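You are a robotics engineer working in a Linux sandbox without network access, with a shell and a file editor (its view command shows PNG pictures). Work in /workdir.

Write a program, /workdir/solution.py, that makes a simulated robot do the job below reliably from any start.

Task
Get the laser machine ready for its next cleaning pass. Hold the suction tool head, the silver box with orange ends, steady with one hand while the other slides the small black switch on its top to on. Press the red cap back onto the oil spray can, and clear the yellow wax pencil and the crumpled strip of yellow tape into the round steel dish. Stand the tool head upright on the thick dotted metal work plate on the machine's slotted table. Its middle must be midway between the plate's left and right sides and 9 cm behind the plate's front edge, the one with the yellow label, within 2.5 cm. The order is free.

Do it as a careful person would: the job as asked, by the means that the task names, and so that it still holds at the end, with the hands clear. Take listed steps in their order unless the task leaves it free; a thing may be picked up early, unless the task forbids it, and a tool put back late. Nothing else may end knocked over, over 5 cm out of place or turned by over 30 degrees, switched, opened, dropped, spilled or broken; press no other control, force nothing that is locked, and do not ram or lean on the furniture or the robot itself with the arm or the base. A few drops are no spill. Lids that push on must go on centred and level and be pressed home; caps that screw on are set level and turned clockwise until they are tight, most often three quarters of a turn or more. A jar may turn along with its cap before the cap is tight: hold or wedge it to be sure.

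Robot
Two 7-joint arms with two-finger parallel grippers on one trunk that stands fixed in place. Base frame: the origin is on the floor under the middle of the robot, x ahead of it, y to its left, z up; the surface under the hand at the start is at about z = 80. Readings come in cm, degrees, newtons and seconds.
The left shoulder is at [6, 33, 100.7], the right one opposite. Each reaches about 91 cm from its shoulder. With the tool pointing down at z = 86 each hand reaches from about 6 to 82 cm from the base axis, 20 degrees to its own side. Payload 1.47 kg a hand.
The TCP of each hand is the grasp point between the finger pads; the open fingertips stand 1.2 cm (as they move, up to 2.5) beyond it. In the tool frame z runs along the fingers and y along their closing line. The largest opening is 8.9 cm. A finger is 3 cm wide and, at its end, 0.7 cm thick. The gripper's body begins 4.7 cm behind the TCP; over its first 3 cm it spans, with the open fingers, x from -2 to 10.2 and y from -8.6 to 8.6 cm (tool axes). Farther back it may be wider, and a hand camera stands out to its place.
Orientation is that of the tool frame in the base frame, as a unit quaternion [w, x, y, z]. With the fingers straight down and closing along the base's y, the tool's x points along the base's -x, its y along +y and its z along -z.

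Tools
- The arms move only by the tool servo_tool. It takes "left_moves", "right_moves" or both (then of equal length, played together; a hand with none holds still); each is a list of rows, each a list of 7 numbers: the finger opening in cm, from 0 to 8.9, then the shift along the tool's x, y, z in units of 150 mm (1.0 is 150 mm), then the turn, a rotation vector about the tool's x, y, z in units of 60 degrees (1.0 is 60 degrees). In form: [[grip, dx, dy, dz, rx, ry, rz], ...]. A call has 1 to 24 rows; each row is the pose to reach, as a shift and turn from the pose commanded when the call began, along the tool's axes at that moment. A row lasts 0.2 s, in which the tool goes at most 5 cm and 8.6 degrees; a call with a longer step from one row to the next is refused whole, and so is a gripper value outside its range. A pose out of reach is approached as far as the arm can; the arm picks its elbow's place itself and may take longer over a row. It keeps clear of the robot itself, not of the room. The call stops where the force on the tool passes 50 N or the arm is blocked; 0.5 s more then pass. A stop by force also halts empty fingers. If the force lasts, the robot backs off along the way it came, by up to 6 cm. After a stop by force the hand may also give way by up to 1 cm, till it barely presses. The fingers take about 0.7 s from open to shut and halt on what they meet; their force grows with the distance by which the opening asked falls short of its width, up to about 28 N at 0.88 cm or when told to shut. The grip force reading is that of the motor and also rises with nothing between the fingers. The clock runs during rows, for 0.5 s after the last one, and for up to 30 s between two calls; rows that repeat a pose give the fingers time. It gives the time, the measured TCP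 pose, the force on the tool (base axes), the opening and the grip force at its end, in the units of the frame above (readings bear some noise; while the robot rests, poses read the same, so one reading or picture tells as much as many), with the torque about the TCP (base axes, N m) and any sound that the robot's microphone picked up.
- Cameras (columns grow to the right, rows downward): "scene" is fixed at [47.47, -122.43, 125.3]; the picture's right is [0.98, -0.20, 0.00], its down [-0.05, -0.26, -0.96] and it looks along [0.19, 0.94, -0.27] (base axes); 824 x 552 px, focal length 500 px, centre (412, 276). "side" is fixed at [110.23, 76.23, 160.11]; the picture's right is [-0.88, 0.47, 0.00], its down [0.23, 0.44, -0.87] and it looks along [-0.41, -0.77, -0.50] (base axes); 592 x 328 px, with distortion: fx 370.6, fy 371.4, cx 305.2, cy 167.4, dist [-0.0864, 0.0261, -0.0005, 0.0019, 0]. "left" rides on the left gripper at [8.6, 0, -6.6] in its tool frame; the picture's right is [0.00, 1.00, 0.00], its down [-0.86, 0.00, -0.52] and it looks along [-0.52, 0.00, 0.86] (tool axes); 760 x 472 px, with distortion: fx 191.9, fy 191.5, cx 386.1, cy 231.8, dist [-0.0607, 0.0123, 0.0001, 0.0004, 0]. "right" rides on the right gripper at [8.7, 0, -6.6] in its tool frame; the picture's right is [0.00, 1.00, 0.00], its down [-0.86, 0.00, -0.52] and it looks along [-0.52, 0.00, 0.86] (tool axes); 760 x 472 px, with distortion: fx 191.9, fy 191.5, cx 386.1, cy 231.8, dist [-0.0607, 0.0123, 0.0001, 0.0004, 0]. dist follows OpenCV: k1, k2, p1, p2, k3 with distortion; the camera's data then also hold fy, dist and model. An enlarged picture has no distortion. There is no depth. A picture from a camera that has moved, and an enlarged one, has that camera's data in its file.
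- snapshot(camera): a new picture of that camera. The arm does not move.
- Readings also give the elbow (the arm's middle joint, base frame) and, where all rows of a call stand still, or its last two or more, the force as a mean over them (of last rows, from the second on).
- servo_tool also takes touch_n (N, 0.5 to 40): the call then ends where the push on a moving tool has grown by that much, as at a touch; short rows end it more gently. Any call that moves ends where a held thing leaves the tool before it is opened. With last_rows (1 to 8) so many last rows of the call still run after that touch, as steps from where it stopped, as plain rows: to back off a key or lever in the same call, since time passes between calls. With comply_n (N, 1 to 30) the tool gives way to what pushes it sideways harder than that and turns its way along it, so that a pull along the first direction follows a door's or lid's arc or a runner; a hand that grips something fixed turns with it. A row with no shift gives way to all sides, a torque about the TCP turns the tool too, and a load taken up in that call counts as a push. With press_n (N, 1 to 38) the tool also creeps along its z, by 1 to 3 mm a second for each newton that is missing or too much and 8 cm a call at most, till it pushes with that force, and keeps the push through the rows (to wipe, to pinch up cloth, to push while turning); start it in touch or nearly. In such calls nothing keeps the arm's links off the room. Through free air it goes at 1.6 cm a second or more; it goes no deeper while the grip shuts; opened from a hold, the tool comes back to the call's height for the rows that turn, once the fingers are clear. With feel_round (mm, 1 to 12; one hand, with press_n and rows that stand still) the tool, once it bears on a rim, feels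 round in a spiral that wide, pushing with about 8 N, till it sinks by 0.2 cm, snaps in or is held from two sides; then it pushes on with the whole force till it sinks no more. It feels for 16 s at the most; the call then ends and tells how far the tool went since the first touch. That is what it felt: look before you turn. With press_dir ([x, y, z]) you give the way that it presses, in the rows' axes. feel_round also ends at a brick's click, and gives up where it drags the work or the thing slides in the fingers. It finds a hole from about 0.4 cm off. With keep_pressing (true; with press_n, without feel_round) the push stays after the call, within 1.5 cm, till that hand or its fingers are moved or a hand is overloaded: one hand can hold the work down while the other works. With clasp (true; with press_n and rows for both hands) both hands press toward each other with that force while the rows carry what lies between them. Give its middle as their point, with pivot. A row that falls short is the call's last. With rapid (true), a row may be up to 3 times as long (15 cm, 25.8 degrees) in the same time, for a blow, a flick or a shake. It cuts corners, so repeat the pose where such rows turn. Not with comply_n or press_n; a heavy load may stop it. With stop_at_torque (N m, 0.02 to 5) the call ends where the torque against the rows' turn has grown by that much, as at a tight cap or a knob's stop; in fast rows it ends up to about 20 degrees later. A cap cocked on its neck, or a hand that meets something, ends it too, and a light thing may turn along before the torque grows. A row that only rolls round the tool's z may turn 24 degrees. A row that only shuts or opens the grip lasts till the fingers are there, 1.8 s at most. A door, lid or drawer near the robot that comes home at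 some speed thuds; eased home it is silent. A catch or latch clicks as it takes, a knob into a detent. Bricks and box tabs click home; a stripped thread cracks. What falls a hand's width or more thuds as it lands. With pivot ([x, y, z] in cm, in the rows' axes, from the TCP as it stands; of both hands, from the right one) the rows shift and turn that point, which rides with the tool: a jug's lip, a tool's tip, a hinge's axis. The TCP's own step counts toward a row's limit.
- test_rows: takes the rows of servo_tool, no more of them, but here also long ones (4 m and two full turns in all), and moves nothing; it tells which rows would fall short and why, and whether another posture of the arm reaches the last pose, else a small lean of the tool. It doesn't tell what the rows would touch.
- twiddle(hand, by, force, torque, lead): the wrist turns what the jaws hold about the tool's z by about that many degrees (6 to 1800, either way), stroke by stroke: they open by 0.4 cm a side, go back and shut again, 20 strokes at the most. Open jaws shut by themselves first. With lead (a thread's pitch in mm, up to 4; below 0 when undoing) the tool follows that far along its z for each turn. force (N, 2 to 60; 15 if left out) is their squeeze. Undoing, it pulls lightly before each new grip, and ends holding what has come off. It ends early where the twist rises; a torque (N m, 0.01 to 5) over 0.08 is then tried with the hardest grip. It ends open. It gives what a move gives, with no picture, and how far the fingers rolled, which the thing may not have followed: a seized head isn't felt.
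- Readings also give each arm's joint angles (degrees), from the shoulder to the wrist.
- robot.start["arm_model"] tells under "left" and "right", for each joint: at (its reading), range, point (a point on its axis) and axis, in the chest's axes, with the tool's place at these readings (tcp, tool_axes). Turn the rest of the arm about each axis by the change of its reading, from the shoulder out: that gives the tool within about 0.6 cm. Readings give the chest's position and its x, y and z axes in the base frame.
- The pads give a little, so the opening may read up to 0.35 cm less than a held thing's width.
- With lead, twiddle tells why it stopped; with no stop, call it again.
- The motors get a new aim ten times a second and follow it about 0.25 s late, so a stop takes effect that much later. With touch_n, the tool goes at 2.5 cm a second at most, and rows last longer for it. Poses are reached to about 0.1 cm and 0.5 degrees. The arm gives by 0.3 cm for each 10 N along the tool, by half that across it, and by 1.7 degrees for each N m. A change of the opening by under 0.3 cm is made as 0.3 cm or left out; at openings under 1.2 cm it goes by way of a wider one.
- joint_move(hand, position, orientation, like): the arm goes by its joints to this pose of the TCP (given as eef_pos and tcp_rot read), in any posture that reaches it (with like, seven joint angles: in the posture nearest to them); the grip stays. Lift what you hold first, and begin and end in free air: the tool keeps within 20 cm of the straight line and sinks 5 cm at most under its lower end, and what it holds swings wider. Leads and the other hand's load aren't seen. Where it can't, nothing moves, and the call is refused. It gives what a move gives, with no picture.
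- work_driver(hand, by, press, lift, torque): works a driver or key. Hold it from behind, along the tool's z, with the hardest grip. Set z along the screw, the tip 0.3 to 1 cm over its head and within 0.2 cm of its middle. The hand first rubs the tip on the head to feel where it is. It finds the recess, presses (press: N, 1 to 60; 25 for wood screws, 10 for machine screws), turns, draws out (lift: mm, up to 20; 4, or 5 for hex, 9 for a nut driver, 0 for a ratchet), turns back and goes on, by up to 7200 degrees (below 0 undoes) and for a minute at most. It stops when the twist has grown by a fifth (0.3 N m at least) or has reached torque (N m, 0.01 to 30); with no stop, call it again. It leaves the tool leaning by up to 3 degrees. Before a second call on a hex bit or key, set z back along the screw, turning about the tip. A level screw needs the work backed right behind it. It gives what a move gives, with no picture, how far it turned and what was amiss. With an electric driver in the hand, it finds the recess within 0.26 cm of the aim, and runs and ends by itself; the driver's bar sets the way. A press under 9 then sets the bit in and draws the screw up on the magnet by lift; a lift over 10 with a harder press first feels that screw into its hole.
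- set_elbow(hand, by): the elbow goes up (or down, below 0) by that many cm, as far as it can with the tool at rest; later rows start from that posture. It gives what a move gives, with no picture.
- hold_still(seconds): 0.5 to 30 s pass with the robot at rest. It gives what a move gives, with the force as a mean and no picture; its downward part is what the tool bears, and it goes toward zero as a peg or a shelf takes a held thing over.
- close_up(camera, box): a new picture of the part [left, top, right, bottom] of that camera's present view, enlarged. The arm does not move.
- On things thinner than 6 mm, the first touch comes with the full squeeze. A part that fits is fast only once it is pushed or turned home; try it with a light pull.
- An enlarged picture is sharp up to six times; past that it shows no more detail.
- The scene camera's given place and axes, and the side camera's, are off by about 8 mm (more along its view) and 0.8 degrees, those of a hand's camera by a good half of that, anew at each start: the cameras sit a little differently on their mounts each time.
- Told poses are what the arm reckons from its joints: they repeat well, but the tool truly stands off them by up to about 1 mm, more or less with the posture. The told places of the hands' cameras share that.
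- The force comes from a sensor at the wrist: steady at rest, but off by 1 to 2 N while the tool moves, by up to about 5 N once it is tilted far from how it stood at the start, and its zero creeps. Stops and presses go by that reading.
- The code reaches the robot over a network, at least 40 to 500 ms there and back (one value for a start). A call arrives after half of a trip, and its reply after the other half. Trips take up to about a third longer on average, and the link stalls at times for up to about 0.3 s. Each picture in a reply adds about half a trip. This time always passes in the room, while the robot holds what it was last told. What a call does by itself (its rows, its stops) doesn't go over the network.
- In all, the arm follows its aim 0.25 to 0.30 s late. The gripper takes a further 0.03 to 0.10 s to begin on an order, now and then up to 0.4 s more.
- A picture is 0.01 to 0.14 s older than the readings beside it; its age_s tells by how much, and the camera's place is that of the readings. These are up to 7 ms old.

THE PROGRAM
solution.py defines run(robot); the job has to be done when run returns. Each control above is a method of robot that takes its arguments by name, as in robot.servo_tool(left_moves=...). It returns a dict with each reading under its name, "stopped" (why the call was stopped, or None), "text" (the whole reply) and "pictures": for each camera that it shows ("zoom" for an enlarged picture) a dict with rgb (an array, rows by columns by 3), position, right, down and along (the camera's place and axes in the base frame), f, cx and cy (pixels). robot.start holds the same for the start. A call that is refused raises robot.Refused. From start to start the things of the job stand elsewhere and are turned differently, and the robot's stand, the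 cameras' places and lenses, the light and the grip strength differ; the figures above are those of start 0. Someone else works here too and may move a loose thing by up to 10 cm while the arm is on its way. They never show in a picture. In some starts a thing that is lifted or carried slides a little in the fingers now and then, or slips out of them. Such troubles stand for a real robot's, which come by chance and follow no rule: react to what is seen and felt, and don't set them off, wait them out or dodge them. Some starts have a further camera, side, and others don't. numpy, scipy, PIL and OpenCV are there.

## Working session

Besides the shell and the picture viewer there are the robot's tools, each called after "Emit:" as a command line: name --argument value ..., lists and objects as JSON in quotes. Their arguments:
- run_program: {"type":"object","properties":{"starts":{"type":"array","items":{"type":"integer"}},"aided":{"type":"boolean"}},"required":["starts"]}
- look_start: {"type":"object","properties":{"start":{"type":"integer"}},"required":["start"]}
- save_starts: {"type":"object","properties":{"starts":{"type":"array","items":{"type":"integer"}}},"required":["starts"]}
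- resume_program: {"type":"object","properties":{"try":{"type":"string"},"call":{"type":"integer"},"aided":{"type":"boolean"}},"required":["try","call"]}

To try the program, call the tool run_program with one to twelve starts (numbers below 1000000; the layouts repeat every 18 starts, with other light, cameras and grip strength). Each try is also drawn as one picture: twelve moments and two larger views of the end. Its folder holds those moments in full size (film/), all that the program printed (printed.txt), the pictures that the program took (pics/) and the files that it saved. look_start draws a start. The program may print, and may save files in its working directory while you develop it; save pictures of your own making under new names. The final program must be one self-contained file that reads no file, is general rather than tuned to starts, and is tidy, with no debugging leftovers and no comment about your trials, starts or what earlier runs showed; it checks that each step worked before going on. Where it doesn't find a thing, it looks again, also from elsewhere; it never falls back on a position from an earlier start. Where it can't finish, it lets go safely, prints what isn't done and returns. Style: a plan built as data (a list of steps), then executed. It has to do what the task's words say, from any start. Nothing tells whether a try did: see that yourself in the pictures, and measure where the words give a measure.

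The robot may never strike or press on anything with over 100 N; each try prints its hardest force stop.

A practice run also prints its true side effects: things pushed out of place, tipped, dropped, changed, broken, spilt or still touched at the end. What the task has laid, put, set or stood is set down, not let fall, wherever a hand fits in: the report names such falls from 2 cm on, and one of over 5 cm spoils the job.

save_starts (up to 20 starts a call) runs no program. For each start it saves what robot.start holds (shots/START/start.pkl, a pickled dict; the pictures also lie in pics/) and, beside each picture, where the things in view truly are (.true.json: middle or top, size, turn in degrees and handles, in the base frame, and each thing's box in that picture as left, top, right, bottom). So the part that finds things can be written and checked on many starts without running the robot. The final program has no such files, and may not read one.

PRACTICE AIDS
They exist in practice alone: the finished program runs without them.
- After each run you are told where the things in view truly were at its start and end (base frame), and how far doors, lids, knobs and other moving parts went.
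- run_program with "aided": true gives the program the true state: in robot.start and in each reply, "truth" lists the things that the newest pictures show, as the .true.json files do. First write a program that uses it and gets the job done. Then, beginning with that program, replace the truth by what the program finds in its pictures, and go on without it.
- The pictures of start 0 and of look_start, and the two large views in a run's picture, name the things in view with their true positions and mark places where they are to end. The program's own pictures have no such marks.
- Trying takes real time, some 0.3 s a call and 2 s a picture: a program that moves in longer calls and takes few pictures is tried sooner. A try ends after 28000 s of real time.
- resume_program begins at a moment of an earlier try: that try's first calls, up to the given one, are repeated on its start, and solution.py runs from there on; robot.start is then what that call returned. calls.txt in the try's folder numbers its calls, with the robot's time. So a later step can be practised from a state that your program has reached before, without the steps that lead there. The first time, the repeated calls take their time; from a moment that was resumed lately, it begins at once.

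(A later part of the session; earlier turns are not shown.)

```bash
cd /workdir; cat dev/p2_vision.py
```

```text
# ---------------------------------------------------------------- pictures

HUES = {"red": (1.0, 10.0), "orange": (35.0, 10.0), "yellow": (61.0, 13.0)}
GRIPPER_SLOPE = 0.72  # below this slope of its rays a hand camera sees the gripper's body


class View:
    """A hand camera's picture, with the camera's place corrected by its mount error."""

    def __init__(self, picture, mount):
        self.rgb = np.ascontiguousarray(picture["rgb"])
        self.focal = np.array([picture["f"], picture.get("fy", picture["f"])])
        self.centre = np.array([picture["cx"], picture["cy"]]) - 0.5
        self.dist = np.array(picture.get("dist", np.zeros(5)), float)
        axes = np.column_stack([picture["right"], picture["down"], picture["along"]])
        self.told = Pose(np.array(picture["position"], float),
                         Rotation.from_matrix(axes).as_matrix())
        self.size = np.array(self.rgb.shape[1::-1])
        self.layers = {}
        self.remount(mount)

    def remount(self, mount):
        self.pose = self.told @ Pose(mount[:3], Rotation.from_rotvec(mount[3:]).as_matrix())

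    def project(self, points):
        """Pixels of base-frame points; those behind the camera or its gripper go far off."""
        x, y, z = np.moveaxis(self.pose.local(points).astype(np.float32), -1, 0)
        hidden = (z < 0.3 * np.hypot(x, y)) | (y > GRIPPER_SLOPE * z)
        z = np.where(hidden, np.inf, z)
        x, y = x / z, y / z
        if self.dist.any():
            k1, k2, p1, p2, k3 = self.dist.tolist()
            r2 = x * x + y * y
            gain = 1 + r2 * (k1 + r2 * (k2 + r2 * k3))
            x, y = (x * gain + 2 * p1 * x * y + p2 * (r2 + 2 * x * x),
                    y * gain + 2 * p2 * x * y + p1 * (r2 + 2 * y * y))
        pixels = (np.stack([x, y], -1) * self.focal + self.centre).astype(np.float32)
        pixels[hidden] = -1e4
        return pixels

    def shows(self, points, border=4):
        pixels = self.project(points)
        return ((pixels > border) & (pixels < self.size - border)).all(-1)

    def rays(self, pixels):
        flat = ((np.asarray(pixels, float) - self.centre) / self.focal).reshape(-1, 1, 2)
        flat = cv2.undistortPointsIter(flat, np.eye(3), self.dist, None, None,
                                       (cv2.TERM_CRITERIA_COUNT, 20, 0))[:, 0]
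        return unit(np.column_stack([flat, np.ones(len(flat))])) @ self.pose.axes.T

    @cached_property
    def hsv(self):
        """Hue, saturation and value, white-balanced on the picture's grey parts."""
        rgb = cv2.GaussianBlur(self.rgb.astype(np.float32), (0, 0), 0.6)
        some = rgb[::4, ::4].reshape(-1, 3)
        top = some.max(1)
        grey = some[(top > 35) & (top < 235) & (some.min(1) > 0.65 * top)]
        if len(grey) > 200:
            rgb /= np.median(grey / grey.mean(1, keepdims=True), axis=0)
        return cv2.cvtColor(rgb / 255, cv2.COLOR_RGB2HSV)

    def colour(self, name):
        hue, saturation, value = np.moveaxis(self.hsv, -1, 0)
        middle, spread = HUES[name]
        return (np.clip((spread - np.abs(wrap(hue - middle))) / 4 + 0.5, 0, 1)
                * np.clip((saturation - 0.22) / 0.2, 0, 1)
                * np.clip((value - 0.08) / 0.08, 0, 1)).astype(np.float32)

    def edges(self):
        """Each pixel's edge strength (0 to 1) and direction, as a double-angle vector."""
        sigma = 0.7 if self.dist.any() else 1.2
        smooth = cv2.GaussianBlur(self.rgb.astype(np.float32), (0, 0), sigma)
        gx, gy = cv2.Sobel(smooth, -1, 1, 0) / 8, cv2.Sobel(smooth, -1, 0, 1) / 8
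        xx, yy, xy = (gx * gx).mean(2), (gy * gy).mean(2), (gx * gy).mean(2)
        slope = np.sqrt(xx + yy) + 1e-3
        return np.dstack([xx - yy, 2 * xy]) / (slope * (slope + 6))[..., None]

    def sample(self, name, pixels, blur=0.0):
        """Reads the edge layer or a colour layer at a table of pixels."""
        if (name, 0.0) not in self.layers:
            self.layers[name, 0.0] = self.edges() if name == "edges" else self.colour(name)
        if (name, blur) not in self.layers:
            self.layers[name, blur] = cv2.GaussianBlur(self.layers[name, 0.0], (0, 0), blur)
        return cv2.remap(self.layers[name, blur], np.ascontiguousarray(pixels), None,
                         cv2.INTER_LINEAR)


# ---------------------------------------------------------------- camera calibration

def find_features(view):
    """SIFT features of the view, unrolled about the vertical; rays in the camera's axes."""
    size, scale = 900, 440.0

    def directions(row, column):
        x, y = (row - size / 2) / scale, (column - size / 2) / scale
        return unit(np.stack([2 * x, 2 * y, x * x + y * y - 1], -1))

    pixels = view.project(view.pose.pos + 20 * directions(*np.mgrid[:size, :size]))
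    seen = ((pixels > 8) & (pixels < view.size - 8)).all(-1).astype(np.uint8)
    grey = cv2.remap(cv2.cvtColor(view.rgb, cv2.COLOR_RGB2GRAY), pixels, None, cv2.INTER_CUBIC)
    sift = cv2.SIFT_create(2500, contrastThreshold=0.012, enable_precise_upscale=True)
    points, codes = sift.detectAndCompute(grey, cv2.erode(seen, np.ones((11, 11), np.uint8)))
    if len(points) < 10:
        raise Trouble("a hand camera shows next to nothing")
    column, row = np.array([p.pt for p in points]).T
    return directions(row, column) @ view.pose.axes, codes


def calibrate(views):
    """Finds how the camera really sits on its hand, and the points in space that it saw."""
    features = [find_features(view) for view in views]
    matches = []
    for i, j in combinations(range(len(views)), 2):
        if norm(views[i].pose.pos - views[j].pose.pos) > 4:
            for best, second in cv2.BFMatcher().knnMatch(features[i][1], features[j][1], 2):
                if best.distance < 0.88 * second.distance:
                    matches.append((i, j, features[i][0][best.queryIdx],
                                    features[j][0][best.trainIdx]))
    if len(matches) < 100:
        raise Trouble("the views have too little in common to calibrate a camera")
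    first, second, rays_a, rays_b = map(np.array, zip(*matches))

    def sight_lines(mount):
        for view in views:
            view.remount(mount)
        pos, axes = map(np.array, zip(*(view.pose for view in views)))
        return (pos[first], np.einsum("nij,nj->ni", axes[first], rays_a),
                pos[second], np.einsum("nij,nj->ni", axes[second], rays_b))

    def miss(mount):
        pa, a, pb, b = sight_lines(mount)
        na, nb = np.cross(unit(pb - pa), a), np.cross(unit(pb - pa), b)
        return (na * b).sum(1) / np.hypot(norm(na), norm(nb))

    mount, likely = np.zeros(6), np.array([1.0, 1.0, 1.0, 0.02, 0.02, 0.02])
    for gate, noise in ((0.05, 0.008), (0.012, 0.002), (0.005, 0.001)):
        good = np.abs(miss(mount)) < gate
        mount = least_squares(lambda m: np.r_[miss(m)[good] / noise, m / likely], mount,
                              loss="cauchy", x_scale=likely).x
    good = np.abs(miss(mount)) < 0.003
    if good.sum() < 60:
        raise Trouble("the views do not agree on how a camera sits")
    pa, a, pb, b = (part[good] for part in sight_lines(mount))
    across = np.cross(a, b)
    depth = (np.cross(pb - pa, b) * across).sum(1) / np.maximum(norm(across), 1e-6) ** 2
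    return mount, (pa + depth[:, None] * a)[(depth > 8) & (norm(across) > 0.12)]


# ---------------------------------------------------------------- what the things look like

def ring(radius, z, centre=(0.0, 0.0), count=32, arc=(0, 360)):
    """Short strokes round a level circle, or along an arc of it."""
    angle = np.radians(np.linspace(*arc, 2 * count + 1)[1::2, None] + [-0.5, 0.5])
    return np.stack([centre[0] + radius * np.cos(angle), centre[1] + radius * np.sin(angle),
                     np.full_like(angle, z)], -1)


def line(a, b, count):
    """Short strokes along a straight edge."""
    part = (np.arange(count)[:, None] + [0.48, 0.52]) / count
    return np.asarray(a, float) + part[..., None] * np.subtract(b, a)


# Strokes lie on a thing's edges; spots are points that have (+1) or lack (-1) its colour.
Shape = namedtuple("Shape", "strokes colour spots weights")


def shape(strokes, colour=None, has=(), lacks=()):
    weights = [1 / len(has) for _ in has] + [-1 / len(lacks) for _ in lacks]
    return Shape(np.concatenate(strokes), colour, np.array([*has, *lacks]), np.array(weights))


# The tool head: its origin is under its middle, y runs to the end with the ribbed stub.
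STUB = np.array([0.17, 5.6, 0.0])
STUB_WIDTH, HEAD_HEIGHT, BODY_HEIGHT, FOOT = 4.1, 19.4, 12.5, (-3.15, 1.3)
SWITCH = np.array([-0.25, -7.8, BODY_HEIGHT])
SWITCH_HALF, SWITCH_TRAVEL = 0.8, 0.9
END_PROFILE = [(-3.15, 11.2), (-2.4, 12.45), (-1.0, 12.7), (0.6, 12.7), (2.0, 12.1), (3.0, 10.4)]
HEAD = shape(
    [ring(1.76, HEAD_HEIGHT, STUB, 20), ring(2.04, 19.08, STUB, 20), ring(2.52, 12.95, STUB, 16)]
    + [line((-1.1, y, 12.35), (0.55, y, 12.35), 2)
       for slot in range(-2, 3) for y in -3.0 + 0.8 * slot + np.array([-0.17, 0.17])]
    + [line((a[0], y, a[1]), (b[0], y, b[1]), 1)
       for a, b in zip(END_PROFILE, END_PROFILE[1:]) for y in (-11.15, -10.3, 10.3, 11.15)],
    "orange",
    has=[(x, y, z) for x, z in END_PROFILE for y in (-10.75, 10.75)]
    + list(ring(2.35, 13.2, STUB, 6)[:, 0]),
    lacks=[(0, y, BODY_HEIGHT) for y in (-8, -5, -2, 1)] + [STUB + HEAD_HEIGHT * UP])
OUTLINE = [(-3.15, 0.1), (-2.85, 6.0), (-2.55, 11.3), (-1.0, 12.7), (1.4, 12.4), (2.9, 10.6),
           (3.25, 8.8), (2.3, 4.7), (1.3, 0.1)]
WHOLE_HEAD = shape(
    [ring(2.0, z, STUB, 10) for z in (14.5, 16.0, 17.5, 18.4)]
    + [ring(2.04, 19.08, STUB, 20), ring(2.52, 12.95, STUB, 10)]
    + [line((a[0], y, a[1]), (b[0], y, b[1]), int(np.hypot(*np.subtract(a, b)) / 2.5) + 1)
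       for a, b in zip(OUTLINE, OUTLINE[1:] + OUTLINE[:1]) for y in (-11.15, -10.3, 10.3, 11.15)],
    "orange",
    has=[(0.92 * x, y, 0.3 + 0.95 * z) for x, z in OUTLINE for y in (-10.75, 10.75)]
    + list(ring(2.35, 13.2, STUB, 6)[:, 0]),
    lacks=[(0, y, z) for y in (-7, -2, 2, 7) for z in (3, 9)] + [STUB + 18 * UP])
SLIDER = shape([line((-0.5, y, 0.45), (0.5, y, 0.45), 5) for y in (-0.85, 0.85)]
               + [line((x, -0.6, 0.45), (x, 0.6, 0.45), 3) for x in (-0.7, 0.7)])

CAN_RADIUS, CAN_HEIGHT, CAP_SEAT = 3.3, 16.2, 13.0
CAN = shape([ring(0.76, 15.98, count=12), ring(1.32, 14.94, count=16), ring(1.6, 14.94, count=20),
             ring(3.22, 12.62, count=36), ring(3.3, 0.4, count=12)])

CAP_HEIGHT = 4.55
CAP = shape([ring(3.17, 4.3), ring(3.28, 0.05, count=16)], "red",
            has=[*ring(2.4, 4.4, count=10)[:, 0], *ring(2.6, 0.8, count=10)[:, 0]],
            lacks=ring(5.2, 2.3, count=12)[:, 0])
HELD_CAP = shape([ring(3.22, 0.02, count=16, arc=(-45, 45)),
                  ring(2.95, 4.4, count=24, arc=(105, 255))], "red",
                 has=ring(3.12, 0.2, count=8, arc=(-40, 40))[:, 0],
                 lacks=ring(3.44, -0.2, count=8, arc=(-40, 40))[:, 0])
AROUND_CAP = np.vstack([ring(4.6, z)[:, 0] for z in (-0.8, CAP_HEIGHT)])

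# The pencil and the tape: the origin is in the middle and x runs along them.
STRIP_HALF, STRIP_HEIGHT = 6.1, 0.4
STRIP = shape([line((-5.5, y, 0), (5.5, y, 0), 8) for y in (-0.45, 0.45)]
              + [line((x, -0.3, 0), (x, 0.3, 0), 3) for x in (-STRIP_HALF, STRIP_HALF)], "yellow",
              has=[(x, 0, 0) for x in np.linspace(-5.4, 5.4, 15)],
              lacks=[(x, y, 0) for x in (-4.5, -1.5, 1.5, 4.5) for y in (-1.3, 1.3)]
              + [(x, 0, 0) for x in (-7.2, -6.7, 6.7, 7.2)])

DISH_RADIUS, DISH_HEIGHT, DISH_FLOOR = 7.5, 4.2, 1.4
DISH = shape([ring(7.5, DISH_HEIGHT, count=36), ring(6.28, DISH_FLOOR, count=36)])

# The work plate: its origin is midway along its front edge, level with the dotted top; x runs back.
PLATE_HEIGHT, PLATE_HALF = 14.0, 16.0
LABEL = np.array([0.0, -0.9, -2.8])
PLATE = shape(
    [line((6, y, 0), (40, y, 0), 16) for y in (-15.85, 15.85)]
    + [line((0, y, -1.55), (4, y, -1.55), 3) for y in (-PLATE_HALF, PLATE_HALF)]
    + [line((x, -15, z), (x, 15, z), 10) for x, z in ((0, -3.8), (0, -1.55), (5.85, 0))]
    + [ring(r, 0, (2.55, y), 8) for r in (0.95, 1.4) for y in (-13.7, 13.7)],
    "yellow",
    has=[LABEL + (0, y, z) for y in (-2.2, 0, 2.2) for z in (-0.45, 0.45)],
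    lacks=[LABEL + (0, y, z) for y, z in ((-4.2, 0), (4.2, 0), (0, -2.2), (0, 2.2))])


# ---------------------------------------------------------------- finding things

def match(model, views, pos, axes, blur=0.0, edge_weight=1.0):
    """How well the shape fits the views at each of these places and axes (1 is very well)."""
    scores, rows = np.zeros(len(pos)), np.broadcast_to(axes, (len(pos), 3, 3)).transpose(0, 2, 1)
    batch = 30000 // (len(model.spots) + 2 * len(model.strokes) * bool(edge_weight))
    for start in range(0, len(pos), batch):
        part = slice(start, start + batch)
        if edge_weight:
            ends = model.strokes.reshape(-1, 3) @ rows[part] + pos[part, None]
        if model.colour:
            spots = model.spots @ rows[part] + pos[part, None]
        for view in views:
            if edge_weight:
                pixels = view.project(ends)
                tx, ty = np.moveaxis(unit(pixels[:, 1::2] - pixels[:, ::2]), -1, 0)
                edge = view.sample("edges", (pixels[:, ::2] + pixels[:, 1::2]) / 2, blur)
                along = edge[..., 0] * (ty * ty - tx * tx) - edge[..., 1] * 2 * tx * ty
                scores[part] += edge_weight * along.mean(1)
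            if model.colour:
                scores[part] += view.sample(model.colour, view.project(spots), blur) @ model.weights
    return scores / len(views)


def search(model, views, guess, span, step, keep=1, **how):
    """The best poses on a grid of x, y and turn about the guess, each with its score."""
    x, y, turns = (size * np.arange(-round(reach / size), round(reach / size) + 1)
                   for reach, size in zip(span, (step[0], step[0], step[1])))
    pos = guess.pos + np.stack(np.meshgrid(x, y, [0.0]), -1).reshape(-1, 3)
    axes = about("z", turns[:, None]) @ guess.axes
    scores, found = np.array([match(model, views, pos, some, **how) for some in axes]), []
    for _ in range(keep):
        i, j = np.unravel_index(scores.argmax(), scores.shape)
        found.append((scores[i, j], Pose(pos[j], axes[i])))
        scores[np.ix_(np.abs(wrap(turns - turns[i])) < 30, norm(pos - pos[j]) < 2.5)] = -9
    return found


def polish(model, views, guess, step, turns):
    """Closes in on the best pose near the guess; gives its score and the pose."""
    for size, blur in ((step, 1.0), (step / 3, 0.0), (step / 9, 0.0)):
        span = (3 * size, 3 * size, 12 * size * turns)
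        (score, guess), = search(model, views, guess, span, (size, 4 * size), blur=blur)
    return score, guess


def locate(model, views, guess, span):
    """Scored poses of the shape within the span (x, y, turn) of the guess."""
    if model.colour:
        rough = search(model, views, guess, span, (0.9, 8.0), 4, blur=1.5, edge_weight=0)
    else:
        rough = search(model, views, guess, span, (0.5, 8.0), 4, blur=1.2)
    return [polish(model, views, pose, 0.3, span[2] > 0) for _, pose in [*rough, (0, guess)]]


def best_of(found):
    return max(found, key=lambda pair: pair[0], default=(-np.inf, None))


def evolve(model, views, pos, axes, stages):
    """Improves poses by random moves every way; a stage is (poses kept, tries, size, blur)."""
    rng = np.random.default_rng(0)
    coloured = model.spots[model.weights > 0]
    middle = coloured.mean(0)
    radius, centres = norm(coloured - middle).mean(), pos + axes @ middle
    for keep, tries, size, blur in stages:
        moves = size * rng.normal(size=(len(axes), tries, 6)) * rng.random((len(axes), tries, 1))
        moves[:, 0] = 0
        turns = Rotation.from_rotvec(moves[..., 3:].reshape(-1, 3) / radius).as_matrix()
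        centres = (centres[:, None] + moves[..., :3]).reshape(-1, 3)
        axes = turns @ np.repeat(axes, tries, 0)
        scores = match(model, views, centres - axes @ middle, axes, blur, blur < 2)
        best = scores.reshape(-1, tries).argmax(1) + np.arange(0, len(scores), tries)
        best = best[np.argsort(-scores[best])[:keep]]
        centres, axes, scores = centres[best], axes[best], scores[best]
    return [(score, Pose(centre - turn @ middle, turn))
            for score, centre, turn in zip(scores, centres, axes)]


FINE_STAGES = [(8, 100, size, blur) for size, blur in
               ((1.0, 1.5), (0.8, 1.5), (0.6, 1.0), (0.5, 1.0), (0.4, 1.0), (0.3, 0), (0.2, 0), (0.1, 0))]
ROUGH_STAGES = [(1000, 1, 0, 2.0), (500, 30, 1.5, 2.0), (250, 30, 1.0, 2.0), (100, 30, 1.0, 1.5),
                (40, 50, 1.0, 1.5), (16, 80, 1.0, 1.5)]


def settle(model, views, guesses):
    """Scored poses, tilted or not, near the guesses."""
    pos, axes = map(np.array, zip(*guesses))
    return evolve(model, views, pos, axes, FINE_STAGES)


def coloured_points(colour, views, low, high):
    """Points within these bounds that have the colour in the views that show them."""
    rng, found = np.random.default_rng(0), []
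    for _ in range(16):
        points, strength, weights = rng.uniform(low, high, (200, 200, 3)), 0.0, 1e-3
        for view in views:
            weight = view.shows(points) / norm(points - view.pose.pos)
            strength += weight * view.sample(colour, view.project(points), 1.0)
            weights += weight
        strength = (strength / weights).ravel()
        best = np.argsort(-strength)[:100]
        found.append(points.reshape(-1, 3)[best[strength[best] > 0.4]])
    return np.vstack(found)


def hunt(model, views, points):
    """Scored poses of a thing that lies anyhow, with two of its coloured spots on these points."""
    rng = np.random.default_rng(0)
    if len(points) < 2:
        return []
    pairs = [rng.choice(source.astype(np.float32), (2, 400000))
             for source in (points, model.spots[model.weights > 0])]
    apart, wanted = (norm(b - a) for a, b in pairs)
    fitting = np.flatnonzero((np.abs(apart - wanted) < 0.7) & (wanted > 0.6 * wanted.max()))[:20000]
    if not len(fitting):
        return []
    frames = []
    for a, b in (pair[:, fitting].astype(float) for pair in pairs):
        x = unit(b - a)
        y = unit(np.cross(x, rng.normal(size=x.shape)))
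        frames.append(((a + b) / 2, np.stack([x, y, np.cross(x, y)], -1)))
    (there, seen), (here, own) = frames
    axes = seen @ own.transpose(0, 2, 1)
    pos = there - (axes @ here[..., None])[..., 0]
    return evolve(model, views, pos, axes, ROUGH_STAGES + FINE_STAGES)


def locate_held_cap(view, guess):
    """Where the cap sits between the fingers; the guess's x points to the camera's side."""
    shifts = flat_grid((2.0, 2.0), 0.04).reshape(-1, 3)[:, (0, 2, 1)]
    pos = guess.point(shifts)
    scores = match(HELD_CAP, [view], pos, guess.axes, blur=1.0)
    best = (scores - 0.05 * norm(shifts)).argmax()
    return scores[best], Pose(pos[best], guess.axes)
```

```bash
cd /workdir; cat dev/p3_arms.py dev/p4_planning.py
```

```text
# ---------------------------------------------------------------- arms

OPEN = 8.9
CAMERA = np.array([8.65, 0.0, -6.6])
GRIPPER_BODY = np.array([  # balls (x, y, z, radius) in the tool's axes
    (0, -3.2, -7, 2.5), (0, 0, -7, 2.5), (0, 3.2, -7, 2.5), (0, -1.8, -11, 3.4), (0, 1.8, -11, 3.4),
    (0, 0, -15, 4), (0, 0, -20, 4.5), (0, 0, -25, 5), (-4, 0, -10.5, 2.5), (6, 0, -10.5, 1.2),
    (9.2, 0, -7.6, 2.2)])


def tip_reach(opening):
    """How far the fingertips stand beyond the TCP."""
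    return float(np.interp(opening, (0, 2, 3, 5, 7, OPEN), (2.4, 2.47, 2.44, 2.23, 1.8, 1.45)))


def gripper_balls(opening):
    half, tip = opening / 2, tip_reach(opening)
    finger = np.array([(-1, half + 0.35, tip - 0.5, 0.5), (1, half + 0.35, tip - 0.5, 0.5),
                       (0, half + 0.5, tip - 2, 1.2), (0, half + 1, tip - 4, 1.4),
                       (0, 0.45 * half + 4.6, -5.5, 1.8)])
    return np.vstack([finger, finger * (1, -1, 1, 1), GRIPPER_BODY])


def swept(balls, poses):
    """The balls, carried through the poses."""
    return np.vstack([np.column_stack([pose.point(balls[:, :3]), balls[:, 3]])
                      for pose in path_through(poses, 3.0)])


def distance_between(balls, others):
    apart = norm(balls[:, None, :3] - others[:, :3]) - balls[:, None, 3] - others[:, 3]
    return float(apart.min())


class Chain:
    """An arm's kinematics; each method works on a table of postures at once."""

    def __init__(self, model, chest):
        self.zero, self.limits = np.radians(model["at"]), np.radians(model["range"])
        self.points = chest.point(model["point"])
        self.axes = unit(model["axis"]) @ chest.axes.T
        axes = Rotation.from_matrix(np.array(model["tool_axes"]).T).as_matrix()
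        self.tool = chest @ Pose(np.array(model["tcp"]), axes)
        self.skews = [np.cross(np.eye(3), axis) for axis in self.axes]
        wrist = self.tool.local(self.points[4])
        self.wrist = -wrist[2]
        self.length = (norm(self.points[3] - self.points[1]) + norm(self.points[4] - self.points[3])
                       + norm(wrist[:2]))

    def forward(self, postures):
        """The tool's place and axes, and each joint's place and axis."""
        turn, shift, points, axes = np.eye(3)[None], np.zeros((len(postures), 3)), [], []
        for point, axis, skew, angle in zip(self.points, self.axes, self.skews,
                                            (postures - self.zero).T[..., None, None]):
            points.append(turn @ point + shift)
            turn = turn @ (np.eye(3) + np.sin(angle) * skew + (1 - np.cos(angle)) * (skew @ skew))
            axes.append(turn @ axis)
            shift = points[-1] - turn @ point
        return (turn @ self.tool.pos + shift, turn @ self.tool.axes,
                np.stack(points, 1), np.stack(axes, 1))

    def solve(self, pose, postures, settle=0):
        """Brings postures to the pose, untwisting the arm for `settle` rounds; tells which arrive."""
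        low, high = self.limits.T + np.radians([[5], [-5]])
        for turn in range(settle + 40):
            pos, axes, points, joints = self.forward(postures)
            error = np.hstack([(pose.pos - pos) / 30,
                               Rotation.from_matrix(pose.axes @ axes.transpose(0, 2, 1)).as_rotvec()])
            if turn >= settle and np.abs(error).max() < 5e-4:
                break
            slopes = np.concatenate([np.cross(joints, pos[:, None] - points) / 30, joints], 2)
            pull = -0.3 * postures * (0, 0, 1, 0, 0.5, 0, 0.1) * (turn < settle)
            rest = error - np.einsum("nji,nj->ni", slopes, pull)
            gram = slopes.transpose(0, 2, 1) @ slopes + 1e-3 * np.eye(6)
            change = pull + (slopes @ np.linalg.solve(gram, rest[..., None]))[..., 0]
            change /= np.maximum(1, np.abs(change).max(1, keepdims=True) / 0.4)
            postures = np.clip(postures + change, low, high)
        return postures, norm(error) < 4e-3

    def follow(self, path, posture=None):
        """The easiest run of postures along the path, from this posture or any; None if none."""
        if posture is None:
            aim = bearing(path[0].pos - self.points[0]) * np.sign(self.axes[0, 2])
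            scatter = np.random.default_rng(0).normal(size=(12, 7)) * (30, 20, 30, 25, 35, 40, 80)
            postures, arrived = self.solve(path[0], np.radians(scatter + (aim, 0, 0, 90, 0, 70, 0)), 25)
            tracks = postures[arrived, None]
        else:
            tracks = posture[None, None]
        for pose in path[1:]:
            if len(tracks):
                postures, arrived = self.solve(pose, tracks[:, -1], 10)
                arrived &= np.abs(postures - tracks[:, -1]).max(1) < 1.2
                tracks = np.concatenate([tracks, postures[:, None]], 1)[arrived]
        return min(tracks, key=lambda track: self.strain(track).max(), default=None)

    def strain(self, postures):
        """Grows with a twisted arm and with joints near their ends."""
        room = np.minimum(postures - self.limits[:, 0], self.limits[:, 1] - postures)
        return (postures ** 2 @ (0.05, 0, 1, 0, 0.5, 0, 0.1)
                + 10 * (np.maximum(0.5 - room, 0) ** 2).sum(1))

    def balls(self, posture):
        """The upper arm, forearm and wrist as balls."""
        joints = self.forward(posture[None])[2][0]
        centres = np.vstack([np.linspace(joints[1], joints[2], 5),
                             np.linspace(joints[3], joints[4], 6), joints[6]])
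        return np.column_stack([centres, np.full(len(centres), 5.5)])

    def pose(self, posture):
        pos, axes, _, _ = self.forward(posture[None])
        return Pose(pos[0], axes[0])


class Hand:
    """One arm with its gripper and camera."""

    def __init__(self, robot, name):
        self.robot, self.name, self.reply = robot, name, robot.start
        chest = Pose(np.array(robot.start["chest position"]), np.array(robot.start["chest axes"]).T)
        self.chain = Chain(robot.start["arm_model"][name], chest)
        self.shoulder = self.chain.points[0]
        self.side = np.sign(self.shoulder[1])
        self.pillar = Block(upright(self.shoulder + 6 * UP), (0, 0), 5.5, np.inf)
        self.opening, self.mount, self.sounds = OPEN, np.zeros(6), ""
        self.rest = self.posture_for(
            tool_pose(self.shoulder + (14, 25 * self.side, 12), 60 * self.side))
        self.raised = self.posture_for(tool_pose(self.shoulder + (30, 0, 25), 0))

    def posture_for(self, pose):
        track = self.chain.follow([pose])
        if track is None:
            raise Trouble(f"the {self.name} arm does not reach {pose.pos.round()}")
        return track[0]

    def read(self, what):
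        return np.array(self.reply[f"{self.name}_{what}"], float)

    @property
    def pose(self):
        w, x, y, z = self.read("tcp_rot")
        return Pose(self.read("eef_pos"), Rotation.from_quat([x, y, z, w]).as_matrix())

    @property
    def posture(self):
        return np.radians(self.read("joint angles"))

    @property
    def width(self):
        return float(self.read("grip_width"))

    @property
    def load(self):
        """The weight that the tool bears, and the torque on it in its own axes."""
        return np.r_[-self.read("force")[2], self.read("moment") @ self.pose.axes]

    def stretch(self, pose):
        """How far the wrist is from the shoulder at this pose, as a part of the arm's length."""
        return float(norm(pose.backed(self.chain.wrist).pos - self.shoulder)) / self.chain.length

    def balls(self, posture=None):
        posture = self.posture if posture is None else posture
        return np.vstack([self.chain.balls(posture),
                          swept(gripper_balls(self.opening), [self.chain.pose(posture)])])

    def holds(self):
        return self.width > self.opening + 0.25

    def rows(self, poses):
        rows, here = [], self.pose
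        for pose in poses:
            turn = Rotation.from_matrix(here.axes.T @ pose.axes).as_rotvec(degrees=True)
            rows.append([self.opening, *(here.local(pose.pos) / 15).tolist(), *(turn / 60).tolist()])
        return {f"{self.name}_moves": rows}

    def can_follow(self, poses):
        return "every row is in reach" in self.robot.test_rows(**self.rows(poses))["text"]

    def servo(self, goal, step, **options):
        """Goes straight toward the goal; tells why it stopped on the way, if it did."""
        while True:
            path = path_through([self.pose, goal], step, 7.0)[1:]
            self.reply = self.robot.servo_tool(**self.rows(path[:24]), **options)
            self.sounds += str(self.reply.get("heard", ""))
            if self.reply["stopped"] or len(path) <= 24:
                return self.reply["stopped"]

    def move(self, goal, step=3.5, **options):
        """A straight move that has to arrive."""
        stopped = self.servo(goal, step, **options)
        distance, angle = self.pose.gap(goal)
        if stopped or distance > 1.0 or angle > 4.0:
            raise Trouble(f"the {self.name} hand did not arrive: {stopped or 'out of reach'}")

    def feel(self, goal, force, step=0.3):
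        """A slow move that ends at a touch; tells whether there was one."""
        stopped = self.servo(goal, max(step, self.pose.gap(goal)[0] / 23.5), touch_n=force)
        if stopped and "force" not in stopped:
            raise Trouble(f"the {self.name} hand was {stopped}")
        return bool(stopped)

    def grip(self, opening):
        if opening != self.opening:
            self.opening = float(opening)
            self.reply = self.robot.servo_tool(**self.rows([self.pose]))

    def pause(self):
        self.reply = self.robot.hold_still(seconds=0.5)

    def swing(self, posture):
        """Goes by the joints to the posture, in stages short enough to keep to that way."""
        stages = int(np.ceil(np.abs(posture - self.posture).max() / np.radians(70)))
        for stage in np.linspace(self.posture, posture, stages + 1)[1:]:
            pose = self.chain.pose(stage)
            x, y, z, w = Rotation.from_matrix(pose.axes).as_quat().tolist()
            self.reply = self.robot.joint_move(hand=self.name, position=pose.pos.tolist(),
                                               orientation=[w, x, y, z],
                                               like=np.degrees(stage).tolist())
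            if self.reply["stopped"]:
                raise Trouble(f"the {self.name} hand was {self.reply['stopped']}")

    def snapshot(self):
        return View(self.robot.snapshot(camera=self.name)["pictures"][self.name], self.mount)

    def close_up(self, wide, points):
        """An enlarged picture of the part of the wide view that holds these points."""
        pixels = wide.project(points)[wide.shows(points, 0)]
        if not len(pixels):
            raise Trouble(f"the {self.name} camera does not point at its target")
        box = np.r_[np.maximum(pixels.min(0) - 10, 0), np.minimum(pixels.max(0) + 10, wide.size)]
        reply = self.robot.close_up(camera=self.name, box=box.round().astype(int).tolist())
        return View(reply["pictures"]["zoom"], self.mount)


# ---------------------------------------------------------------- the scene

BENCH = 80.0
ON_BENCH = upright((42, -5, BENCH)), (30, 62)
ON_MACHINE = upright((82, -20, BENCH + PLATE_HEIGHT)), (20, 40)
TRAVEL_HEIGHT = BENCH + 31.0
STRIPS = ("first strip", "second strip")

# Each thing: its shape when upright, the turn to search over, the least score that counts as
# seen, whether it is measured in an enlarged picture, and its shape if it may have fallen.
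Kind = namedtuple("Kind", "shape turns least enlarge fallen")
KINDS = {"plate": Kind(PLATE, 16, 0.4, True, None),
         "can": Kind(CAN, 0, 0.2, True, None),
         "dish": Kind(DISH, 0, 0.2, False, None),
         "head": Kind(HEAD, 180, 0.6, True, WHOLE_HEAD),
         "cap": Kind(CAP, 0, 0.5, False, CAP),
         **{name: Kind(STRIP, 90, 0.6, False, STRIP) for name in STRIPS}}

# The room that things take: the owner, the middle of the top in its axes, and a block's sizes.
SOLIDS = {"head": ("head", (0, 0, 12.8), (3.25, 11.25), 0.0, 12.8),
          "stub": ("head", STUB + HEAD_HEIGHT * UP, (0, 0), 2.1, 7.0),
          "can": ("can", CAN_HEIGHT * UP, (0, 0), CAN_RADIUS, CAN_HEIGHT),
          "cap": ("cap", CAP_HEIGHT * UP, (0, 0), CAN_RADIUS, CAP_HEIGHT),
          "dish": ("dish", DISH_HEIGHT * UP, (0, 0), DISH_RADIUS, DISH_HEIGHT, 1.1),
          **{name: (name, STRIP_HEIGHT * UP, (STRIP_HALF - 0.5, 0), 0.5, 0.8) for name in STRIPS},
          "plate": ("plate", (23, 0, 0), (23, 19), 0.0, 4.0),
          "table": ("plate", (24, 0, -4), (25.5, 45), 0.0, 3.0),
          "rails": ("plate", (0, -6, -8.5), (10, 39), 0.0, 6.0),
          "laser": ("plate", (43.5, 0, 100), (30, 45), 0.0, 86.5),
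          "hoses": ("plate", (0, -44, 100), (4, 11), 0.0, 110.0),
          "panel": ("plate", (-19.5, 74.2, -4.5), (11.7, 15.4), 0.0, 10.0),
          "emergency stop": ("plate", (-11.5, 62.8, 0.5), (0, 0), 3.0, 10.0)}


def stands(pose):
    return pose.tilt < 12


def levelled(pose, *heights):
    """The pose set straight at one of these heights over the bench, if it is about there."""
    for height in heights:
        if stands(pose) and abs(pose.pos[2] - BENCH - height) < 0.7:
            return upright(pose.pos, pose.turn).at_height(BENCH + height)
    return pose


class Scene:
    """Where the things were last seen, and what else is in the way."""

    def __init__(self):
        self.poses, self.views = {}, []
        self.clutter = cKDTree(np.zeros((1, 3)))

    def supposing(self, **poses):
        scene = copy(self)
        scene.poses = {**self.poses, **poses}
        return scene

    @property
    def front(self):
        """How far ahead the work plate begins."""
        return self.poses["plate"].pos[0] if "plate" in self.poses else 80.0

    def find(self, name):
        """Searches the views for a thing; gives its score and its pose."""
        kind, views = KINDS[name], self.views
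        if name in STRIPS:
            return self.find_strip(name)
        areas = {"plate": [ON_MACHINE], "head": [ON_BENCH, ON_MACHINE]}.get(name, [ON_BENCH])
        score, pose = best_of(best_of(locate(kind.shape, views, middle, (*reach, kind.turns)))
                              for middle, reach in areas)
        if kind.fallen:
            points = coloured_points(kind.fallen.colour, views, (10, -70, BENCH),
                                     (self.front + 30, 60, BENCH + 30))
            other_score, other = best_of(settle(kind.fallen, views, [pose])
                                         + hunt(kind.fallen, views, points))
            if other_score > match(kind.fallen, views, pose.pos[None], pose.axes)[0] + 0.1:
                return other_score, levelled(other, 0, CAP_SEAT if name == "cap" else PLATE_HEIGHT)
        return score, pose

    def find_strip(self, name):
        """One that lies outside the dish comes first."""
        points = coloured_points("yellow", self.views, (8, -70, BENCH - 0.5),
                                 (self.front - 15, 60, BENCH + 7))
        apart = np.full(len(points), np.inf)
        for other in STRIPS:
            if other in self.poses:
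                apart = distance_to_block(points, self.block(other))
        inside = np.array([self.in_dish(point) for point in points], bool)
        for some in (points[~inside & (apart > 3)], points[apart > 1.5], points[apart > 0.6]):
            score, pose = best_of(
                (score, pose) for score, pose in self.not_taken(name, hunt(STRIP, self.views, some))
                if abs(pose.axes[2, 0]) < 0.7
                and pose.pos[2] - STRIP_HALF * abs(pose.axes[2, 0]) > BENCH - 0.7)
            if score > KINDS[name].least / 1.5:
                along = pose.axes[:, 0]
                pitch = np.degrees(np.arcsin(along[2]))
                axes = about("z", bearing(along)) @ about("y", -pitch)
                return score, levelled(Pose(pose.pos, axes), STRIP_HEIGHT)
        return best_of([])

    def not_taken(self, name, found):
        """Drops the poses in which the other strip is known to lie."""
        others = [self.poses[other] for other in STRIPS
                  if name in STRIPS and other != name and other in self.poses]
        return [(score, pose) for score, pose in found
                if not any(norm(other.local(pose.pos) / (2.0, 1.2, 2.5)) < 1
                           and abs(wrap(pose.turn - other.turn, 180)) < 15 for other in others)]

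    def in_dish(self, point):
        return "dish" in self.poses and norm((point - self.poses["dish"].pos)[:2]) < DISH_RADIUS

    def block(self, name):
        owner, top, *sizes = SOLIDS[name]
        return Block(self.poses[owner] @ upright(top), *sizes)

    def blocks(self, ignore=()):
        return [self.block(name) for name, (owner, *_) in SOLIDS.items()
                if owner in self.poses and name not in ignore]

    def room(self, balls, ignore=(), more=()):
        """The gap between the balls and each thing that is not ignored."""
        gaps = [distance_to_block(balls[:, :3], block) for block in [*self.blocks(ignore), *more]]
        gaps.append(self.clutter.query(balls[:, :3])[0] - 1.0)
        return (np.array(gaps) - balls[:, 3]).min(1)

    def keep_clutter(self, cloud):
        """Keeps the points that show something else standing on the bench."""
        cloud = cloud[(cloud[:, 2] > BENCH + 1.5) & (cloud[:, 2] < BENCH + 14)]
        for block in self.blocks():
            cloud = cloud[distance_to_block(cloud, block._replace(wall=np.inf)) > 2.5]
        cloud = cloud[cKDTree(cloud).query_ball_point(cloud, 4.0, return_length=True) > 4]
        self.clutter = cKDTree(np.vstack([np.zeros(3), *(cloud - 2 * k * UP for k in range(5))]))

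    def unevenness(self, points):
        """Tells a bare stretch of bench (near 0) from one with something lying on it."""
        strengths = [np.where(view.shows(points),
                              norm(view.sample("edges", view.project(points), 1.0)), 1.0)
                     for view in self.views]
        return float(np.percentile(np.percentile(strengths, 20, axis=0), 98))


# ---------------------------------------------------------------- choosing a way to move

# A way to do something: the tool's poses in order, the things that it may come close to, and
# the balls through which a load passes.
Option = namedtuple("Option", "cost hand poses opening ignore load", defaults=[np.zeros((0, 4))])


def crowding(*gaps):
    return sum(np.inf if gap < 0.3 else 0.12 * max(5.0 - gap, 0.0) ** 2 for gap in gaps)


def overhead(hand, pose):
    """The pose at travel height from which the hand comes down to this one."""
    high = pose.at_height(max(TRAVEL_HEIGHT, pose.pos[2] + 3))
    while hand.stretch(high) > 0.92:
        high = high.shifted(unit((hand.shoulder - high.pos) * (1, 1, 0)))
    return high


def rank(scene, options, other_balls, hands, posture=None):
    """The options that are clear and in reach, best first, each with its arm's postures."""
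    pillars, rated, ranked = [hand.pillar for hand in hands], [], []
    for option in options:
        if max(map(option.hand.stretch, option.poses)) < 1.04:
            gripper = swept(gripper_balls(option.opening), option.poses)
            balls = np.vstack([option.load, gripper])
            cost = crowding(*scene.room(balls, option.ignore, pillars),
                            distance_between(balls, other_balls(option.hand)))
            if (gripper[:, 2] - gripper[:, 3])[gripper[:, 3] > 1.5].min() > BENCH + 1:
                rated.append((option.cost + cost, option))
    for cost, option in sorted(rated, key=lambda pair: pair[0]):
        if cost == np.inf or len(ranked) >= 8:
            break
        chain = option.hand.chain
        track = chain.follow(path_through(option.poses, 12.0), posture)
        if track is not None:
            balls = np.vstack([chain.balls(step) for step in track])
            cost += 0.3 * chain.strain(track).max() + crowding(
                *scene.room(balls), distance_between(balls, other_balls(option.hand)),
                (balls[:, 2] - balls[:, 3]).min() - BENCH)
            if cost < np.inf:
                ranked.append((cost, option, track))
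    return [(option, track) for _, option, track in sorted(ranked, key=lambda entry: entry[0])]


STUB_GRIP = STUB + 16.7 * UP
STUB_SQUEEZE = STUB_WIDTH - 1.0
HEAD_WEIGHT, HEAD_TORQUE = 11.5, 0.021  # N, and N m for each degree that the hanging head leans
GOAL_DEPTH, GOAL_SLACK, HEAD_CLEARANCE = 9.2, 1.6, 2.8
CAP_GRIP, CAP_SQUEEZE = 3.2, 5.6
STRIP_OPENING = 3.5
HEAD_BALLS = np.array([(0, y, z, 3.25) for y in (-8, -4, 0, 4, 8) for z in (3.25, 9.5)])
STRIP_BALLS = np.array([(x, 0, 0, 0.7) for x in (-5.5, -2.8, 0, 2.8, 5.5)])


def stub_approach(scene, hand, heading, lean, back=9.0):
    """The poses that lead to a grasp on the head's stub, from above and from behind."""
    grasp = tool_pose(scene.poses["head"].point(STUB_GRIP), heading, lean)
    hover, near = (grasp.shifted(about("z", heading) @ by)
                   for by in ((-back, 0, 10), (-0.6 * back, 0, 5.5)))
    return [overhead(hand, hover), hover, near, grasp]


def hold_options(scene, hand):
    head = scene.poses["head"]
    outward = bearing(head.point(STUB) - hand.shoulder)
    for swerve, lean in product((0, -15, 15, -30, 30), (45, 60, 75, 30)):
        poses = stub_approach(scene, hand, outward + swerve, lean)
        reach_over = norm(head.local(poses[-1].point(CAMERA))[:2] - SWITCH[:2])
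        yield Option(abs(swerve) / 40 + abs(lean - 50) / 40 + max(15 - reach_over, 0) / 2,
                     hand, poses, OPEN, ["stub"])


def push_options(scene, hand):
    """Shut fingers come down beside the slider, with their flat side toward it."""
    head = scene.poses["head"]
    for heading, lean in product((head.turn, head.turn + 180), (0, 15, 30)):
        pose = tool_pose(head.point(SWITCH + (0, 2.3, 0)), heading, lean)
        pose = pose.shifted(-pose.axes @ (-0.7 * (lean > 0), 0, tip_reach(0)))
        hover = pose.shifted(7 * UP)
        yield Option(lean / 15, hand, [overhead(hand, hover), hover, pose], 0.0, ["head"])


def carry_options(scene, hands, goal):
    """The standing head goes by its stub: up, across, down at the goal; the hand backs off."""
    head = scene.poses["head"]
    height = max(head.pos[2], goal.pos[2]) + HEAD_CLEARANCE
    way = [head.at_height(height), goal.at_height(height), goal]
    load = swept(HEAD_BALLS, [head.shifted(2 * UP), *way])
    for hand, swerve, lean, back in product(hands, range(-20, 21, 10),
                                            (65, 55, 75, 45, 30, 15), (9, 5)):
        outward = bearing(goal.point(STUB) - hand.shoulder)
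        heading = head.turn + swerve + 180 * (abs(wrap(outward - goal.turn)) > 90)
        poses = stub_approach(scene, hand, heading, lean, back)
        poses += [pose @ head.inverse() @ poses[-1] for pose in way]
        yield Option(abs(swerve) / 20 + abs(lean - 60) / 40 - back / 20, hand,
                     [*poses, poses[-1].backed(12)], OPEN,
                     ["head", "stub", "plate", "table", "rails"], load)


def righting_options(scene, hands, goal):
    """The fallen head is swung up about its foot, lifted and taken to the goal.

    The hand turns with it as far as it can; for the rest the stub turns between the pads.
    """
    head = scene.poses["head"]
    foot = min((upright((x, 0, 0)) for x in FOOT), key=lambda edge: (head @ edge).pos[2])
    lying, parts = head @ foot, np.linspace(0, 1, 5)
    fall = np.copysign(head.tilt, head.axes[:, 2] @ about("z", head.turn)[:, 0])
    for left in (0, 12, 24, 36):
        risen = upright(lying.pos + 0.5 * UP, head.turn)
        swing = [lying.toward(risen, part) @ foot.inverse()
                 for part in parts * max(1 - left / head.tilt, 0)]
        hanging = upright(swing[-1].point(STUB_GRIP), head.turn) @ upright(-STUB_GRIP)
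        height = max(lying.pos[2], goal.pos[2]) + HEAD_CLEARANCE
        way = [hanging.at_height(height), goal.at_height(height), goal]
        load = swept(HEAD_BALLS, way)
        for hand, side, first, last in product(hands, (1, -1), range(-30, 76, 15),
                                               range(-60, 61, 30)):
            across = side * fall + first
            if -85 < across < 100:
                leans = [*(first + parts * (last - first)), last, last, last]
                poses = [tool_pose(pose.point(STUB_GRIP), pose.turn + 90 - 90 * side, lean)
                         for pose, lean in zip(swing + way, leans)]
                hover = poses[0].backed(13)
                start = overhead(hand, Pose(hover.pos, poses[4].axes))
                yield Option(abs(across - last) / 30 + left / 12, hand,
                             [start, hover, poses[0].backed(7), *poses, poses[-1].backed(12)],
                             STUB_WIDTH + 2.4, ["head", "stub", "rails"], load)


def head_spots(scene):
    """Bare places on the bench for the head, the nearest first."""
    head, plate = scene.poses["head"], scene.poses["plate"]
    turn = head.turn + wrap(plate.turn - head.turn, 180)
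    spots = [upright((x, y, BENCH), turn) for x in np.arange(34, scene.front - 16, 3.0)
             for y in np.arange(-44, 16, 4.0)]
    for spot in sorted(spots, key=lambda spot: norm(spot.pos - head.pos)):
        balls = swept(HEAD_BALLS * (1, 1, 0, 1), [spot])
        if (scene.room(balls, ["head", "stub"]).min() > 3
                and scene.unevenness(spot.point(flat_grid((4.5, 12.5), 0.5))) < 0.2):
            yield spot


def pick_options(scene, hands, name, target):
    """Grasps on the cap or a strip from which the same hand can go on to the target."""
    thing = scene.poses[name]
    if name == "cap":
        grips, opening, leans = product([0.0], range(0, 360, 20)), OPEN, {0: 0, -15: 4, 25: 8}
        height = CAP_GRIP
    else:
        grips, opening, leans = product([0, -2, 2, -4, 4], (0, 180)), STRIP_OPENING, {0: 0, 25: 1.7}
        height = tip_reach(opening) - STRIP_HEIGHT
    for (shift, heading), hand, lean in product(grips, hands, leans):
        grasp = thing @ tool_pose((shift, 0, height), heading, lean)
        swing = bearing(target - hand.shoulder) - bearing(thing.pos - hand.shoulder)
        ahead = tool_pose(target, thing.turn + heading + swing, lean)
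        poses = [overhead(hand, grasp), grasp.shifted(12 * UP), grasp.shifted(6.5 * UP), grasp,
                 overhead(hand, grasp), ahead.at_height(BENCH + 25)]
        twist = abs(wrap(thing.turn + heading - bearing(thing.pos - hand.shoulder)))
        cost = (abs(shift) / 2 + leans[lean] + twist / 150 + 2 * hand.stretch(poses[-1]) ** 4
                + max(-hand.side * thing.pos[1] - 8, 0) / 3)
        yield Option(cost, hand, poses, opening, [name])
        if name in STRIPS and scene.in_dish(thing.pos):
            yield Option(cost + 6, hand, poses, opening, STRIPS)


def laying_options(scene, hand, held):
    """Ways to lay the held strip in the middle of the dish, across one that is there."""
    inside = [pose.turn for name, pose in scene.poses.items()
              if name in STRIPS and scene.in_dish(pose.pos)]
    for turn, height in product(range(0, 360, 20), (5.8, 10, 21)):
        place = upright(scene.poses["dish"].pos + (DISH_FLOOR + STRIP_HEIGHT) * UP, turn)
        down = place @ held.inverse()
        rise = BENCH + height + down.pos[2] - place.pos[2]
        way = [hand.pose, hand.pose.at_height(max(rise, hand.pose.pos[2])), down.at_height(rise)]
        load = swept(STRIP_BALLS, [pose @ held for pose in way])
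        alongside = any(abs(wrap(turn - other, 180)) < 35 for other in inside)
        yield Option(hand.pose.gap(down)[1] / 150 + height / 10 + alongside, hand, [*way, down], 2.5,
                     ["dish", *STRIPS], load)


def capping_options(scene, hand, held):
    """Ways to bring the camera, and then the held cap, over the can."""
    can = scene.poses["can"]
    for turn in range(-180, 180, 20):
        down = upright(can.pos + CAP_SEAT * UP, (hand.pose @ held).turn + turn) @ held.inverse()
        over = down.shifted((CAN_HEIGHT - CAP_SEAT + 2.5) * UP)
        viewing = over.shifted(about("z", over.heading) @ (-CAMERA[0], 0, 0))
        yield Option(abs(turn) / 100, hand,
                     [hand.pose, hand.pose.at_height(over.pos[2]), viewing, over, down], 7.5, ["can"])
```

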